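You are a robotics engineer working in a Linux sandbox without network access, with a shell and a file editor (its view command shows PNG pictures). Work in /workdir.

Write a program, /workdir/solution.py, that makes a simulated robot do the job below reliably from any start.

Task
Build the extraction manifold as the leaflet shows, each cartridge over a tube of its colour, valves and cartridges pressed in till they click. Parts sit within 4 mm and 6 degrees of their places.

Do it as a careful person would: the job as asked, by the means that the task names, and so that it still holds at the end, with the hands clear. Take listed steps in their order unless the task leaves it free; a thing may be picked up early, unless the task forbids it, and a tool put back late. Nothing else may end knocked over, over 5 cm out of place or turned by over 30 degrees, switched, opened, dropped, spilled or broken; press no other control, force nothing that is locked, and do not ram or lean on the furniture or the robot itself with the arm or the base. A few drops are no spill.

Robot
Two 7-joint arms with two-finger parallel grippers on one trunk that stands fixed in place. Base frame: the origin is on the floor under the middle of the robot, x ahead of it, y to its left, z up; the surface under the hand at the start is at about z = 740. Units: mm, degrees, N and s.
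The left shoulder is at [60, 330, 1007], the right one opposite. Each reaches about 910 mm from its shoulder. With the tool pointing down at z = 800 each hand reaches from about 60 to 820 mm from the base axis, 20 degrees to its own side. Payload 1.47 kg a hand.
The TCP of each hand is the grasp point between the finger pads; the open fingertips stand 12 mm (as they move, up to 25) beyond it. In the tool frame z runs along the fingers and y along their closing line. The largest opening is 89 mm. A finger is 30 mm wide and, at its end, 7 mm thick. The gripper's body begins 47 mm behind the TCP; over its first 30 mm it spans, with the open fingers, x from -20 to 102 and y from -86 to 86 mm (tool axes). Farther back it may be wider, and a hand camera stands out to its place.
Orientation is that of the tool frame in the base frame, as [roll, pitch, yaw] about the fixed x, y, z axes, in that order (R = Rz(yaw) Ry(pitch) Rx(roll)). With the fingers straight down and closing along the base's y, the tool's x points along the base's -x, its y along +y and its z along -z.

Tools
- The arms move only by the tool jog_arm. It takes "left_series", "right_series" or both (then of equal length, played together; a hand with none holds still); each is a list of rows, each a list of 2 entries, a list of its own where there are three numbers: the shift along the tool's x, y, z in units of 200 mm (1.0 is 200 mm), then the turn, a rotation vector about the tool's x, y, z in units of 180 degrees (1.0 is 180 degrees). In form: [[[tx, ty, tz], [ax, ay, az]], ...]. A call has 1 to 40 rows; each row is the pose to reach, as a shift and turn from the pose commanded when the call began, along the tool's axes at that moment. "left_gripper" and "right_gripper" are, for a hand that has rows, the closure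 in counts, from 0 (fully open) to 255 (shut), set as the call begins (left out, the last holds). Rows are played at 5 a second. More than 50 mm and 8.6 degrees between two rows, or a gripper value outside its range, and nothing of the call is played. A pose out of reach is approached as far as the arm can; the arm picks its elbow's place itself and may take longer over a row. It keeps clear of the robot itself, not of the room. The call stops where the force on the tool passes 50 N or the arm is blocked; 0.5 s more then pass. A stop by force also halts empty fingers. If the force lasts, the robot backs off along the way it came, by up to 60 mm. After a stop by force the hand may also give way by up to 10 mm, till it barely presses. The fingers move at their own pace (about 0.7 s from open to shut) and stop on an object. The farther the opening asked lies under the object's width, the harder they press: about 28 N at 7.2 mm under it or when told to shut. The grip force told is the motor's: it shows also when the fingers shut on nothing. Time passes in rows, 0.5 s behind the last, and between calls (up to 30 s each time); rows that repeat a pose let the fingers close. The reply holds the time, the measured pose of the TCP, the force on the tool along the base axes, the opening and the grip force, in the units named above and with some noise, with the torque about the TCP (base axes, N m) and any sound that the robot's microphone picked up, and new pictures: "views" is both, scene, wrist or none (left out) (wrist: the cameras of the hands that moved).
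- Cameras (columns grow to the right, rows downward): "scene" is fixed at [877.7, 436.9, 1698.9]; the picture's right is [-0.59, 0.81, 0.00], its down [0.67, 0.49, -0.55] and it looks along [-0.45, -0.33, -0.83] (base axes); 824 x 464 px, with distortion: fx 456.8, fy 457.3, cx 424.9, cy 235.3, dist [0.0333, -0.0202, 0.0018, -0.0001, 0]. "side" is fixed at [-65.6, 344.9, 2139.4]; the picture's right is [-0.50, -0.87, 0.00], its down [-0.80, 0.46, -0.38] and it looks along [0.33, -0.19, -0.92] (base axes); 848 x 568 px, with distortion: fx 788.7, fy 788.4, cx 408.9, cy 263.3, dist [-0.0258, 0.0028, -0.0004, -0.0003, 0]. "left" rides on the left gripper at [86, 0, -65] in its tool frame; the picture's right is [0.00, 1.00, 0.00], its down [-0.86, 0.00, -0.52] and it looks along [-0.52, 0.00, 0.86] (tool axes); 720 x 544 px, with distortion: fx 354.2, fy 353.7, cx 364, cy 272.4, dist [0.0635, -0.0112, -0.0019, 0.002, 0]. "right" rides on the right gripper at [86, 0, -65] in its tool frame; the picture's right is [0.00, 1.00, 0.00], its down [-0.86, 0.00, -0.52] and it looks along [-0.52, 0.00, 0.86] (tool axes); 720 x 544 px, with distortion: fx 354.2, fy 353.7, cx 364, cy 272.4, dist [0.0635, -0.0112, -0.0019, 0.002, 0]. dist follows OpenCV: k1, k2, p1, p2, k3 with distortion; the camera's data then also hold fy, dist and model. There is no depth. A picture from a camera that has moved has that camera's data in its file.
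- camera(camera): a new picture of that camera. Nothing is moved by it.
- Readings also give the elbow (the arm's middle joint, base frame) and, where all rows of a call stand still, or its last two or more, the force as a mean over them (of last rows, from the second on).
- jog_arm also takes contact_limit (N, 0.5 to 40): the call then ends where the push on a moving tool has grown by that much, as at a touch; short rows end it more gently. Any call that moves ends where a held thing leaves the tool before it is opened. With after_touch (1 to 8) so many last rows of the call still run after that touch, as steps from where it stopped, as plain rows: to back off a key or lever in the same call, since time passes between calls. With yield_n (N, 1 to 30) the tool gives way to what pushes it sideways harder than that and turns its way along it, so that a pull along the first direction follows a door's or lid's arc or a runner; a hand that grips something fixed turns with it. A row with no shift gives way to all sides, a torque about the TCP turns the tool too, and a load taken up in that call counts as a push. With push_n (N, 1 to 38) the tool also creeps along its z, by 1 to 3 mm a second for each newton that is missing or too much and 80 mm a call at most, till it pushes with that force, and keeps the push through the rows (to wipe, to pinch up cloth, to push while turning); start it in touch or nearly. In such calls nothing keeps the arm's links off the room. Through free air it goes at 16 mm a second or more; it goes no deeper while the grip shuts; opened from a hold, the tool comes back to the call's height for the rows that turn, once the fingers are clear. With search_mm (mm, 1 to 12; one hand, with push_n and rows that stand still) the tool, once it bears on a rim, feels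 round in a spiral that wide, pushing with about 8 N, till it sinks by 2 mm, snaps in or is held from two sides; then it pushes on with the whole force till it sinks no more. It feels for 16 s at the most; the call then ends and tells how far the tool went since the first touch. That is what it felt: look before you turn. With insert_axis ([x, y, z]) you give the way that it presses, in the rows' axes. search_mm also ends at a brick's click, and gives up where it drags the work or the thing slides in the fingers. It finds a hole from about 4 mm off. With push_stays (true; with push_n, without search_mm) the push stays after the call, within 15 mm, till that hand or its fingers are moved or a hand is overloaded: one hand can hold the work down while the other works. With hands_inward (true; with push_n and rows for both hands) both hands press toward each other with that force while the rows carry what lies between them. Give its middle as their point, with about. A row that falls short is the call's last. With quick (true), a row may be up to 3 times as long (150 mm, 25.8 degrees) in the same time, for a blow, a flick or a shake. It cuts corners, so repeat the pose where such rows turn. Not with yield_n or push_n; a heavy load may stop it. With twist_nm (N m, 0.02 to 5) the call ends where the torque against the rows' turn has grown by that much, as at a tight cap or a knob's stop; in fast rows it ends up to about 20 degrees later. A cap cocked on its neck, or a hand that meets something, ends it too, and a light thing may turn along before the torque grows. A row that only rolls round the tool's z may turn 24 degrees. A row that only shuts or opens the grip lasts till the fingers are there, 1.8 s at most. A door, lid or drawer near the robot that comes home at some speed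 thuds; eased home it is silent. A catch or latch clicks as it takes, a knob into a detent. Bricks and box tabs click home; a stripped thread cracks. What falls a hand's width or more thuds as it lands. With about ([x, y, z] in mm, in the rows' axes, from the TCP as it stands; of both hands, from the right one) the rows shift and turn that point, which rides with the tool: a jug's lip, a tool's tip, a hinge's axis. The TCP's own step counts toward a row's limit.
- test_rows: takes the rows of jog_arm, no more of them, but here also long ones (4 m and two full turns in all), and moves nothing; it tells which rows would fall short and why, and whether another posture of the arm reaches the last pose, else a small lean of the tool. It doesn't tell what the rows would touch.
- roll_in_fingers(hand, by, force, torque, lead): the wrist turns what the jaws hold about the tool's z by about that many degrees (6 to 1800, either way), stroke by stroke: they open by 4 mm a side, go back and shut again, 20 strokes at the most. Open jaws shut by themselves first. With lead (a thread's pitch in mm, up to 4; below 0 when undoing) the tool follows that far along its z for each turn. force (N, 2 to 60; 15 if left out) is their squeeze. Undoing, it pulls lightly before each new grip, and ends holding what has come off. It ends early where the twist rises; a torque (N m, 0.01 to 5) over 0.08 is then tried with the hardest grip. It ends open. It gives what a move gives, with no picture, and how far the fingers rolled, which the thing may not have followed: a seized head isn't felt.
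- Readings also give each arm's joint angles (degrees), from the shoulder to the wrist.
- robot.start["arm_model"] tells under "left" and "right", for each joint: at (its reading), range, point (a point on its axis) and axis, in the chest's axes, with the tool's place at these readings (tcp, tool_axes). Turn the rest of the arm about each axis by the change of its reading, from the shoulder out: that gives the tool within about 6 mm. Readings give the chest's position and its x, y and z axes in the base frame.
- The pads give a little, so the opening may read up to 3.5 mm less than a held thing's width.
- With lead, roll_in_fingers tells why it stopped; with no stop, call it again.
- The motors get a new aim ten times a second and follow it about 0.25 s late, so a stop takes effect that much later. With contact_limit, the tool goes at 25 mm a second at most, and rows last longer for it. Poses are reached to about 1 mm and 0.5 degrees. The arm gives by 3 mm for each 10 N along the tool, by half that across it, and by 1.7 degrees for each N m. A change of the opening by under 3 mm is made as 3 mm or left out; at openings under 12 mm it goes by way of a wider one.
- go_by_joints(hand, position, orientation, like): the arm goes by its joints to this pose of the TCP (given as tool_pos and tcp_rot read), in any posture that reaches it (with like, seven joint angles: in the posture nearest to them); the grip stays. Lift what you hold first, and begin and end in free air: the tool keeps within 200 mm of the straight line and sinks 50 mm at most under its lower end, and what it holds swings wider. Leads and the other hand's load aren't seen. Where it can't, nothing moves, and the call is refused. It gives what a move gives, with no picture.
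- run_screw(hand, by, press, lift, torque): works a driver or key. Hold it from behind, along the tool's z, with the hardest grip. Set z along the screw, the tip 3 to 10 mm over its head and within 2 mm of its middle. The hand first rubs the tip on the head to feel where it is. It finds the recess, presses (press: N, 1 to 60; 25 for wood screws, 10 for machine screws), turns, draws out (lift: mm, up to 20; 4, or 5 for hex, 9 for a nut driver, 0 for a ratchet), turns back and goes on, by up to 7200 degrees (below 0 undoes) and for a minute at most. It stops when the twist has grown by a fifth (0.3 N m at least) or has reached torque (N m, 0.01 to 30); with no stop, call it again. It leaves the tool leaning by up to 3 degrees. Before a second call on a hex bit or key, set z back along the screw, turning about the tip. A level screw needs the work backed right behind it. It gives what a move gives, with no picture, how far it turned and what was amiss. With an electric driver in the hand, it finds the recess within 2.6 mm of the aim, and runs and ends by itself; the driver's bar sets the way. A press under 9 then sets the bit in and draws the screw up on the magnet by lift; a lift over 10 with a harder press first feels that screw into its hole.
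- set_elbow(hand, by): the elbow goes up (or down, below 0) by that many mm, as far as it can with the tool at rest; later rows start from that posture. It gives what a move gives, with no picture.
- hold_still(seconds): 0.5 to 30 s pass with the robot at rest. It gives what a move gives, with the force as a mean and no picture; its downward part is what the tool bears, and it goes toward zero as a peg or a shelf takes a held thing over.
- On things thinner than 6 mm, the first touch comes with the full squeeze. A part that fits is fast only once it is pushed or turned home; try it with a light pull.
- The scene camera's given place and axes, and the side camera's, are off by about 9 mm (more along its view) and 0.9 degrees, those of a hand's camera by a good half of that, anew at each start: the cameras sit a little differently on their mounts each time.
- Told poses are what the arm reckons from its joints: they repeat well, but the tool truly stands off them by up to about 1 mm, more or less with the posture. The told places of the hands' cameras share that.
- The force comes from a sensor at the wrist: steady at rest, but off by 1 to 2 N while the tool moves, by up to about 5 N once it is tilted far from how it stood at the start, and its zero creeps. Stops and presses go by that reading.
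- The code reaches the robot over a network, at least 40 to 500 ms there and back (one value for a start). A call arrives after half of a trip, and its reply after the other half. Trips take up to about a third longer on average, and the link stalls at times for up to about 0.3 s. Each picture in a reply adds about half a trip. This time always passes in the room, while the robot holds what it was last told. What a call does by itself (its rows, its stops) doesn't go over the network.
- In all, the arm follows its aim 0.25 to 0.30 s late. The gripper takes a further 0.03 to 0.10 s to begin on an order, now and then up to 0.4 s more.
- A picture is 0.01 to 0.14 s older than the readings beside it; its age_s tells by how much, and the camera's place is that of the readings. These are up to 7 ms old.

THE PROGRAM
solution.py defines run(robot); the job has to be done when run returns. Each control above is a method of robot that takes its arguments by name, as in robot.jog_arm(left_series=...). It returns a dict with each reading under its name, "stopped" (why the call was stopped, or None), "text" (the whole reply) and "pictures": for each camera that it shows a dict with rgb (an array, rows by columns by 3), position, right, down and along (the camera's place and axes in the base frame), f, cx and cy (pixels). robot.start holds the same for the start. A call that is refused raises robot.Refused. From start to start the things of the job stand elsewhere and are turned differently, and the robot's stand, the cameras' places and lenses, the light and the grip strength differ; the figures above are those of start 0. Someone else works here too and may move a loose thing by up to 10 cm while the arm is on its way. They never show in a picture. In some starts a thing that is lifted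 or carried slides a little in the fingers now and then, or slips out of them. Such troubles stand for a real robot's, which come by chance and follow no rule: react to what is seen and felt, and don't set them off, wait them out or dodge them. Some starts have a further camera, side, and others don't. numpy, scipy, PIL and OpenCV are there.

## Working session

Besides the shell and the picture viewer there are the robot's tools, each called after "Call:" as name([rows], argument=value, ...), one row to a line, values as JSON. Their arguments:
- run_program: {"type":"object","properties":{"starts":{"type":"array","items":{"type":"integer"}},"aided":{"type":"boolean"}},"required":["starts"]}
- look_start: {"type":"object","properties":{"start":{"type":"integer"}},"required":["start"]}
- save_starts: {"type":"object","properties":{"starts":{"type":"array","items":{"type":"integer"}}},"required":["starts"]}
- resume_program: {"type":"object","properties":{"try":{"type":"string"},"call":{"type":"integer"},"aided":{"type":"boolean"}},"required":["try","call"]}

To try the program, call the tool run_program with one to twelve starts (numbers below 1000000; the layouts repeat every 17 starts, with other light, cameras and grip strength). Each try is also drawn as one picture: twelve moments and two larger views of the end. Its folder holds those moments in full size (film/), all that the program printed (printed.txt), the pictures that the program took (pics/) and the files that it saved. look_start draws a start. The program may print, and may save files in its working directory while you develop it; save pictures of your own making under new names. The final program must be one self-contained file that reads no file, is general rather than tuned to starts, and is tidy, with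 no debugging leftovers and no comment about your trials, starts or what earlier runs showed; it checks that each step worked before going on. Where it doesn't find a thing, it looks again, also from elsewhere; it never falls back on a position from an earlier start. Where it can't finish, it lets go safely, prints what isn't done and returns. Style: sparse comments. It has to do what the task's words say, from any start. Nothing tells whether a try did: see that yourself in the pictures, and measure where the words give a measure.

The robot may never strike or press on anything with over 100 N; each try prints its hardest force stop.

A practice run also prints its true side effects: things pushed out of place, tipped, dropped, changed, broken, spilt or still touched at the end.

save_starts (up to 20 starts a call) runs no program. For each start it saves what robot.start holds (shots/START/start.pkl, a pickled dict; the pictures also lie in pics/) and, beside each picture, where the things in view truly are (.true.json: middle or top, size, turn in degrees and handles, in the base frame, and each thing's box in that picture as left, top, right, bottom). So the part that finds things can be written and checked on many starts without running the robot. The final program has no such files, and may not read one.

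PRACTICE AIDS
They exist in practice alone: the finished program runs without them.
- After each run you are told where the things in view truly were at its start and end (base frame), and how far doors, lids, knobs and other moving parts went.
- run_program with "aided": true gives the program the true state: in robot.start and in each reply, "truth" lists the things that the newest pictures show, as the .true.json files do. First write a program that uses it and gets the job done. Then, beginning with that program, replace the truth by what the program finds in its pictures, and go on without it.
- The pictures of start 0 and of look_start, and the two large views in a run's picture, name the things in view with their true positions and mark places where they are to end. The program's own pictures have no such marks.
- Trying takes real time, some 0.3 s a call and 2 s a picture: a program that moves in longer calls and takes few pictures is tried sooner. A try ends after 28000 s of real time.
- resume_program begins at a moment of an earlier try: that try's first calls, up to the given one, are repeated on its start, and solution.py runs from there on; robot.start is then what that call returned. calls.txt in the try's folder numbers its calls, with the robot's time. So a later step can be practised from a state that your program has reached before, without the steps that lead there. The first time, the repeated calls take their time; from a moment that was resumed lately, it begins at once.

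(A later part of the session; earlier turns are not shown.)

View /workdir/tmp/m.png

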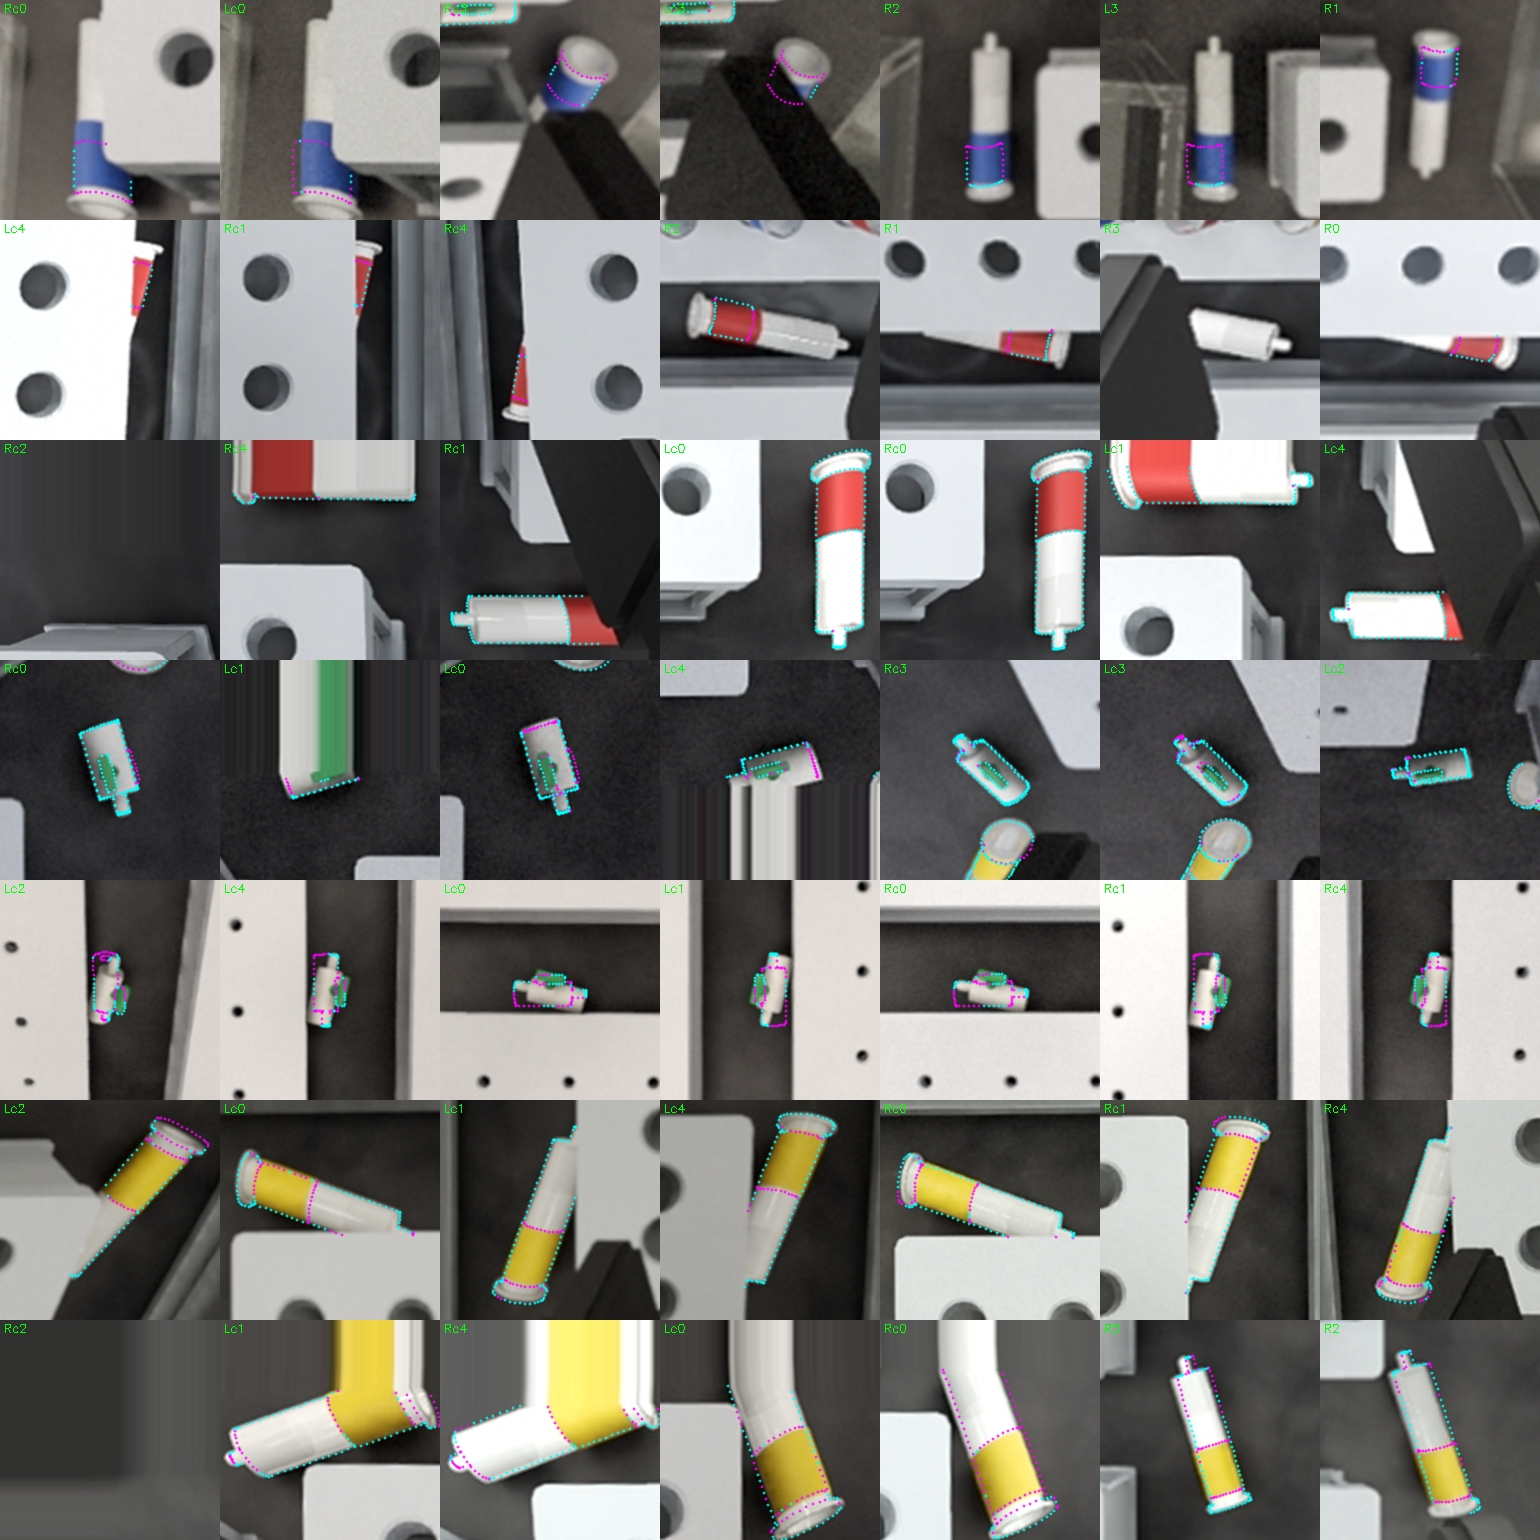

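```bash
cd /workdir && ls -la . src dev tmp | head -120 && cat src/a_geometry.py src/b_shapes.py
```

```text
.:
total 60
drwxr-xr-x 10 agent agent 4096 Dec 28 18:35 .
drwxr-xr-x 22 root  root  4096 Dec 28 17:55 ..
-rw-r--r--  1 agent agent  129 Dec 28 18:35 build.py
drwxr-xr-x 19 agent agent 4096 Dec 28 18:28 data
drwxr-xr-x  2 agent agent 4096 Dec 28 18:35 dev
drwxr-xr-x  2 agent agent 4096 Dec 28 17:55 pics
drwxr-xr-x 29 agent agent 4096 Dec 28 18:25 runs
drwxr-xr-x 19 agent agent 4096 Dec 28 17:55 shots
-rw-r--r--  1 agent agent 5180 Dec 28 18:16 solution.py
drwxr-xr-x  2 agent agent 4096 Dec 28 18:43 src
drwxr-xr-x  3 agent agent 4096 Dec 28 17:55 start0
drwxr-xr-x  2 agent agent 4096 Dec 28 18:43 tmp

dev:
total 52
drwxr-xr-x  2 agent agent 4096 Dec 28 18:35 .
drwxr-xr-x 10 agent agent 4096 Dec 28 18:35 ..
-rw-r--r--  1 agent agent 2540 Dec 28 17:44 base0.py
-rw-r--r--  1 agent agent 2376 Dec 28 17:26 cal1.py
-rw-r--r--  1 agent agent 2816 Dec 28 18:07 kin.py
-rw-r--r--  1 agent agent 2911 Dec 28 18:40 lab.py
-rw-r--r--  1 agent agent  961 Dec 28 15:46 mont.py
-rw-r--r--  1 agent agent 2160 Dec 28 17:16 off.py
-rw-r--r--  1 agent agent 5180 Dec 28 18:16 probe_survey.py
-rw-r--r--  1 agent agent  490 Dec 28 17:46 t_common.py
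-rw-r--r--  1 agent agent  505 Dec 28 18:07 t_go.py
-rw-r--r--  1 agent agent  227 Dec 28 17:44 truth.py

src:
total 48
drwxr-xr-x  2 agent agent  4096 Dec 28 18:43 .
drwxr-xr-x 10 agent agent  4096 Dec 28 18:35 ..
-rw-r--r--  1 agent agent  3722 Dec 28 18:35 a_geometry.py
-rw-r--r--  1 agent agent  8507 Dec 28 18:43 b_shapes.py
-rw-r--r--  1 agent agent 10049 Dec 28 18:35 c_vision.py
-rw-r--r--  1 agent agent  8244 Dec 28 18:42 d_search.py

tmp:
total 17188
drwxr-xr-x  2 agent agent    4096 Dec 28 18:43 .
drwxr-xr-x 10 agent agent    4096 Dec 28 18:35 ..
-rw-r--r--  1 agent agent 2124009 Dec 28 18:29 a.png
-rw-r--r--  1 agent agent    1068 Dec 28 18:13 a.py
-rw-r--r--  1 agent agent 2313191 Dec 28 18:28 b.png
-rw-r--r--  1 agent agent     176 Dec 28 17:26 calL.npy
-rw-r--r--  1 agent agent     176 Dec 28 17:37 calR.npy
-rw-r--r--  1 agent agent    1244 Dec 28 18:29 leaf.py
-rw-r--r--  1 agent agent     534 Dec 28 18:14 lean.py
-rw-r--r--  1 agent agent 2874495 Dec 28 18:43 m.png
-rw-r--r--  1 agent agent 3485186 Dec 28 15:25 m0.png
-rw-r--r--  1 agent agent 3221780 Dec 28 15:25 m1.png
-rw-r--r--  1 agent agent 3408501 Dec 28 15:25 m2.png
-rw-r--r--  1 agent agent     908 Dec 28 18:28 mos.py
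-rw-r--r--  1 agent agent    2955 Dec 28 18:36 mounts.pkl
-rw-r--r--  1 agent agent    5224 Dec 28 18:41 o.txt
-rw-r--r--  1 agent agent    3317 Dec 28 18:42 rods0.pkl
-rw-r--r--  1 agent agent    3351 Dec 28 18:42 rods1.pkl
-rw-r--r--  1 agent agent    3385 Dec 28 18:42 rods10.pkl
-rw-r--r--  1 agent agent    3351 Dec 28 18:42 rods11.pkl
-rw-r--r--  1 agent agent    3317 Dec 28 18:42 rods12.pkl
-rw-r--r--  1 agent agent    3419 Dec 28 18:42 rods13.pkl
-rw-r--r--  1 agent agent    3351 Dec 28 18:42 rods14.pkl
-rw-r--r--  1 agent agent    3385 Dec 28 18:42 rods15.pkl
-rw-r--r--  1 agent agent    3351 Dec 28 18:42 rods16.pkl
-rw-r--r--  1 agent agent    3283 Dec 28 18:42 rods2.pkl
-rw-r--r--  1 agent agent    3317 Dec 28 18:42 rods3.pkl
-rw-r--r--  1 agent agent    3482 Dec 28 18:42 rods4.pkl
-rw-r--r--  1 agent agent    3317 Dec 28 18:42 rods5.pkl
-rw-r--r--  1 agent agent    3317 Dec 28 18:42 rods6.pkl
-rw-r--r--  1 agent agent    3516 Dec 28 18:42 rods7.pkl
-rw-r--r--  1 agent agent    3419 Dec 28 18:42 rods8.pkl
-rw-r--r--  1 agent agent    3482 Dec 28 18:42 rods9.pkl
-rw-r--r--  1 agent agent   19542 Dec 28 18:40 scenes.pkl
-rw-r--r--  1 agent agent    1006 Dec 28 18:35 t1.py
-rw-r--r--  1 agent agent    1046 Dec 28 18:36 t2.py
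-rw-r--r--  1 agent agent    1086 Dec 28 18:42 t3.py
-rw-r--r--  1 agent agent     873 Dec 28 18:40 t4.py
-rw-r--r--  1 agent agent    2234 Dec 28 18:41 t5.py
-rw-r--r--  1 agent agent     794 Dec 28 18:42 t6.py
-rw-r--r--  1 agent agent     519 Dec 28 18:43 t7.py
"""Builds the extraction manifold: rack, tubes, lid, valves, cartridges.

The left hand assembles. The right hand picks lying parts up and hands them over.
Units are mm, degrees and N.
"""
import itertools

import cv2
import numpy as np
from scipy import ndimage
from scipy.optimize import least_squares
from scipy.spatial.transform import Rotation

TABLE = 740.0
X, Y, Z = np.eye(3)


# ---------------------------------------------------------------- geometry

def length(v):
    return np.linalg.norm(v, axis=-1)


def unit(v):
    v = np.asarray(v, float)
    return v / (length(v)[..., None] + 1e-12)


def dot(a, b):
    return (a * b).sum(-1)


def cross(a, b):
    return a[..., [1, 2, 0]] * b[..., [2, 0, 1]] - a[..., [2, 0, 1]] * b[..., [1, 2, 0]]


def turn(axis, degrees=1.0):
    return cv2.Rodrigues(np.asarray(axis, float) * np.radians(degrees))[0]


def rotvec(R):
    return Rotation.from_matrix(R).as_rotvec(degrees=True)


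def wrap(degrees):
    return (degrees + 180.0) % 360.0 - 180.0


def heading(v):
    return np.degrees(np.arctan2(v[1], v[0]))


def frame(z, x):
    """Axes with the given z, and with x as near to the given one as can be."""
    z = unit(z)
    x = unit(x - z * (z @ x))
    return np.c_[x, cross(z, x), z]


def downward(yaw, lean=0.0):
    """Tool axes with the fingers down; the camera looks toward `yaw`, and so does the lean."""
    return turn(Z, yaw) @ turn(Y, -lean) @ np.diag([-1.0, 1.0, -1.0])


class Pose:
    def __init__(self, p=(0, 0, 0), R=np.eye(3)):
        self.p, self.R = np.array(p, float), R

    def __matmul__(self, other):
        return Pose(self(other.p), self.R @ other.R)

    def __add__(self, shift):
        return Pose(self.p + shift, self.R)

    def __call__(self, points):
        return self.p + np.asarray(points) @ self.R.T

    def local(self, points):
        return (points - self.p) @ self.R

    def inverse(self):
        return Pose(-self.p @ self.R, self.R.T)

    @property
    def yaw(self):
        return heading(self.R[:, 0])


def standing(x, y, yaw, z=TABLE):
    return Pose((x, y, z), turn(Z, yaw))


class Box:
    def __init__(self, pose, half):
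        self.pose, self.half = pose, half

    def moved(self, pose):
        return Box(pose @ self.pose, self.half)

    def distance(self, points):
        d = np.abs(self.pose.local(points)) - self.half
        return length(np.maximum(d, 0)) + np.minimum(d.max(-1), 0)

    def hides(self, eye, points):
        start = self.pose.local(eye)
        way = self.pose.local(points) - start + 1e-9
        a, b = (-self.half - start) / way, (self.half - start) / way
        near, far = np.minimum(a, b).max(-1), np.maximum(a, b).min(-1)
        return (near < far) & (far > 0) & ((1 - near) * length(way) > 1.0)

    def skin(self, spacing):
        ticks = [np.linspace(-h, h, int(np.ceil(2 * h / spacing)) + 1) for h in self.half]
        points = np.stack(np.meshgrid(*ticks), -1).reshape(-1, 3)
        return self.pose(points[(np.abs(points) > self.half - 1e-6).any(1)])


def span(x, y, z, R=np.eye(3)):
    """A box from its range along each axis; a single number is a half width."""
    ranges = np.array([(-r, r) if np.isscalar(r) else sorted(r) for r in (x, y, z)], float)
    return Box(Pose(R @ ranges.mean(1), R), (ranges[:, 1] - ranges[:, 0]) / 2)


def clearance(points, boxes, most=200.0):
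    """Each point's distance from the nearest box."""
    flat = points.reshape(-1, 3)
    middle = (flat.min(0) + flat.max(0)) / 2
    reach = length(flat.max(0) - middle) + most
    least = np.full(points.shape[:-1], most)
    for box in boxes:
        if box.distance(middle) < reach:
            least = np.minimum(least, box.distance(points))
    return least
# ---------------------------------------------------------------- shapes

GREY, RED, YELLOW, BLUE, GREEN, OWN = range(6)
COLOURS = {RED: "red", YELLOW: "yellow", BLUE: "blue"}
COLUMNS = {RED: -46.0, YELLOW: 0.0, BLUE: 46.0}
GRID = [(x, y) for y in (24.0, -24.0) for x in COLUMNS.values()]
ROW = [(x, 0.0) for x in np.arange(-100.0, 101.0, 40.0)]
LENS = Pose((86.4, 0, -65.8), np.array([[0, -0.8555, -0.5179], [1, 0, 0], [0, -0.5179, 0.8555]]))
LENS_TILT = 31.2


def edge(points, tangent, outward, channel, face, other=None):
    """Samples of an edge whose inside is high in `channel`.

    With two faces it shows as an outline; with one it is a mark on that face.
    """
    columns = points, tangent, outward, face, -np.asarray(face) * 0 if other is None else other
    return np.c_[np.hstack(np.broadcast_arrays(*map(np.atleast_2d, columns))),
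                 np.full(len(points), channel)]


def line(a, b, spacing):
    count = max(1, round(length(b - a) / spacing))
    return a + (np.arange(count)[:, None] + 0.5) / count * (b - a)


def spokes(count, offset=0.0):
    angles = 2 * np.pi * (np.arange(count) + offset) / count
    return np.c_[np.cos(angles), np.sin(angles), np.zeros(count)]


def box_edges(box, channel, spacing, trim=0.5, axes=(0, 1, 2)):
    rows = []
    for i, s, t in itertools.product(axes, (-1, 1), (-1, 1)):
        j, k = (i + 1) % 3, (i + 2) % 3
        along, a, b = box.pose.R[:, i], s * box.pose.R[:, j], t * box.pose.R[:, k]
        middle = box.pose.p + a * box.half[j] + b * box.half[k]
        end = along * (box.half[i] - trim)
        rows.append(edge(line(middle - end, middle + end, spacing), along, a + b, channel, a, b))
    return rows


def rectangle(middle, u, v, channel, face, spacing, sign=1):
    return [edge(line(middle + s * a - 0.85 * b, middle + s * a + 0.85 * b, spacing), unit(b),
                 sign * s * unit(a), channel, face)
            for a, b in ((u, v), (v, u)) for s in (-1, 1)]


def holes(places, z, radius, face=Z, sign=-1):
    out = spokes(12)
    return [edge(radius * out + (x, y, z), cross(Z, out), sign * out, GREY, face) for x, y in places]


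class Shape:
    """A thing that stands on the bench; its origin is under its middle."""

    def __init__(self, name, top, half, boxes, edges, places=(), knob=None, opaque=None):
        self.name, self.top, self.half, self.places, self.knob = name, top, half, places, knob
        self.boxes = boxes + ([span(7, 7, (top, knob))] if knob else [])
        self.opaque = self.boxes if opaque is None else opaque
        self.edges = np.vstack(edges)
        self.points = np.vstack([box.skin(15) for box in self.boxes])

    def hides(self, eye, points):
        if not self.knob:
            return np.zeros(len(points), bool)
        return span(9, 9, (self.top + 1, self.knob + 2)).hides(eye, points)


def plate(name, half, top, thick, places, radius, knob=None):
    outline = box_edges(span(*half, (top - thick, top)), GREY, 9, trim=8, axes=(0, 1))
    return Shape(name, top, half, [span(*half, (0, top))], outline + holes(places, top, radius),
                 places, knob)


def tank():
    walls = [span((s * 75, s * 83), 58, (0, 113)) for s in (-1, 1)]
    walls += [span(83, (s * 50, s * 58), (0, 113)) for s in (-1, 1)]
    fittings = span(66, (-88, -58), (0, 70))
    edges = rectangle(113 * Z, 83 * X, 58 * Y, GREY, Z, 6) + rectangle(113 * Z, 75 * X, 50 * Y, GREY, Z, 6, -1)
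    for (colour, x), face in itertools.product(COLUMNS.items(), (-Y, Y)):
        edges += rectangle(np.array([x, -58, 99]), 12 * X, 8 * Z, colour, face, 5)
    return Shape("tank", 113, (83, 58), walls + [fittings, span(83, 58, (0, 11))], edges)


def leaflet():
    slope = turn(X, 57.5)
    board = span(210, (0, 297), (-3, 4), slope).moved(Pose((0, -20, 0)))
    edges = [edge(line(np.array([-205, -20, 3]), np.array([205, -20, 3]), 12), X, -Y, GREY, Z)]
    for s in (-1, 1):
        corner = np.array([s * 210, -20, 5])
        edges.append(edge(line(corner, corner + 200 * slope[:, 1], 12), slope[:, 1], s * X, GREY, slope[:, 2]))
    return Shape("leaflet", 3, (210, 20), [board, span(210, (-20, 172), (0, 6)), span(210, (135, 172), (0, 250))], edges)


class Rod:
    """A round part. Its origin is the middle of its top; z runs to its tip and x to its tap."""

    def __init__(self, name, sections, rest, tap=None, bore=None):
        self.name, self.sections, self.rest, self.tap = name, sections, rest, tap
        self.length = sections[-1][1]
        self.radius = self.radius_at(self.length / 2)
        mark = tap or next(span(r, r, (a, b)) for a, b, r, channel in sections if channel == OWN)
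        self.mark, self.mark_half = mark.pose.p, mark.half
        self.boxes = [span(r, r, (a, b)) for a, b, r, _ in sections] + ([tap] if tap else [])
        self.opaque = []
        self.points = np.vstack([r * spokes(8) + s * Z for a, b, r, _ in sections
                                 for s in np.linspace(a, b, 2 + int((b - a) / 12))]
                                + ([tap.skin(14)] if tap else []))
        edges = box_edges(tap, GREEN, 1.5) if tap else []
        edges += holes([(0, 0)], 0, bore, -Z) if bore else []
        out, before, after = spokes(32), spokes(32, -0.5), spokes(32, 0.5)
        for a, b, r, channel in sections:
            if channel is None:
                continue
            edges += [edge(r * out + s, Z, out, channel, before, after) for s in line(a * Z, b * Z, 2.5)]
            for s, end in ((a, -Z), (b, Z)):
                rim = r * out + s * Z
                if channel == OWN:
                    edges.append(edge(rim, cross(Z, out), end, OWN, out))
                elif self.radius_at(s + end[2] * 0.1) < r - 0.5:
                    edges.append(edge(rim, cross(Z, out), out + end, channel, out, end))
        self.edges = np.vstack(edges)

    def radius_at(self, s):
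        return sum(r * ((s >= a) & (s < b)) for a, b, r, _ in self.sections)

    def hides_mark(self, eyes):
        return (eyes[:, 0] < -0.8 * length(eyes[:, :2])) & bool(self.tap)

    def hides(self, eye, points):
        way = points + np.array([1.5, 3, 5, 8, 12, 17, 23, 30])[:, None, None] * unit(eye - points)
        hidden = (length(way[..., :2]) < self.radius_at(way[..., 2]) - 0.4).any(0)
        return hidden | Box(self.tap.pose, self.tap.half - 0.3).hides(eye, points) if self.tap else hidden


TANK = tank()
LEAFLET = leaflet()
RACK = plate("rack", (73.5, 48.5), 58, 4, GRID, 9, knob=96)
LID = plate("lid", (83, 58), 38, 13, GRID, 5.25, knob=59)
LOW_STAND = plate("valve stand", (125, 32), 20, 8, ROW, 2.6)
HIGH_STAND = plate("stand", (125, 32), 48, 8, ROW, 9)
VALVE = Rod("valve", [(0, 27, 6, GREY), (27, 34.6, 1.9, GREY)], (6, 0),
            tap=span((9.2, 13), 1.4, (11.5, 25)), bore=2.3)
CARTRIDGE = Rod("cartridge", [(0, 2.5, 9.9, GREY), (2.5, 6.5, 7.9, GREY), (6.5, 30.4, 8.15, OWN),
                              (30.4, 66.3, 7.9, GREY), (66.3, 74.1, 2, GREY)], (9.8, 1.7))
TUBE = Rod("tube", [(0, 2, 8, None), (2, 20, 8.3, OWN), (20, 85, 8, None)], (8, 0))


class Thing:
    def __init__(self, shape, pose, colour=GREY):
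        self.shape, self.pose, self.colour = shape, pose, colour
        self.support = self.seen = 0.0

    def __str__(self):
        return f"{COLOURS.get(self.colour, '')} {self.shape.name}".strip()

    def at(self, pose):
        return Thing(self.shape, pose, self.colour)

    def boxes(self):
        return [box.moved(self.pose) for box in self.shape.boxes]

    def places(self):
        return self.pose([(x, y, self.shape.top) for x, y in self.shape.places])


def screens(things):
    return [box.moved(thing.pose) for thing in things for box in thing.shape.opaque]


def fingertip(width):
    """How far the fingers stand beyond the TCP; they swing on 56 mm links."""
    return np.sqrt(56 ** 2 - (width / 2 - 8.5) ** 2) - 30.6


def gripper(width):
    """Boxes in the tool frame: first the fingers, then the body and the camera."""
    tip, w = fingertip(width), width / 2
    boxes = []
    for s in (-1, 1):
        boxes += [span(15, (s * w, s * (w + 4)), (tip - 42, tip)),
                  span(8, (s * w, s * (w + 7.5)), (tip - 42, tip)),
                  span(8, (s * w, s * (w + 13)), (tip - 42, tip - 14)),
                  span(13, (s * (w + 1), s * (w + 20)), (tip - 58, tip - 38)),
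                  span(15, (s * 8, s * max(56, w + 32)), (-55, tip - 56))]
    return boxes + [span(21, 56, (-77, -47)), span((-62, 46), 54, (-260, -72)), span((46, 106), 24, (-112, -54))]
```

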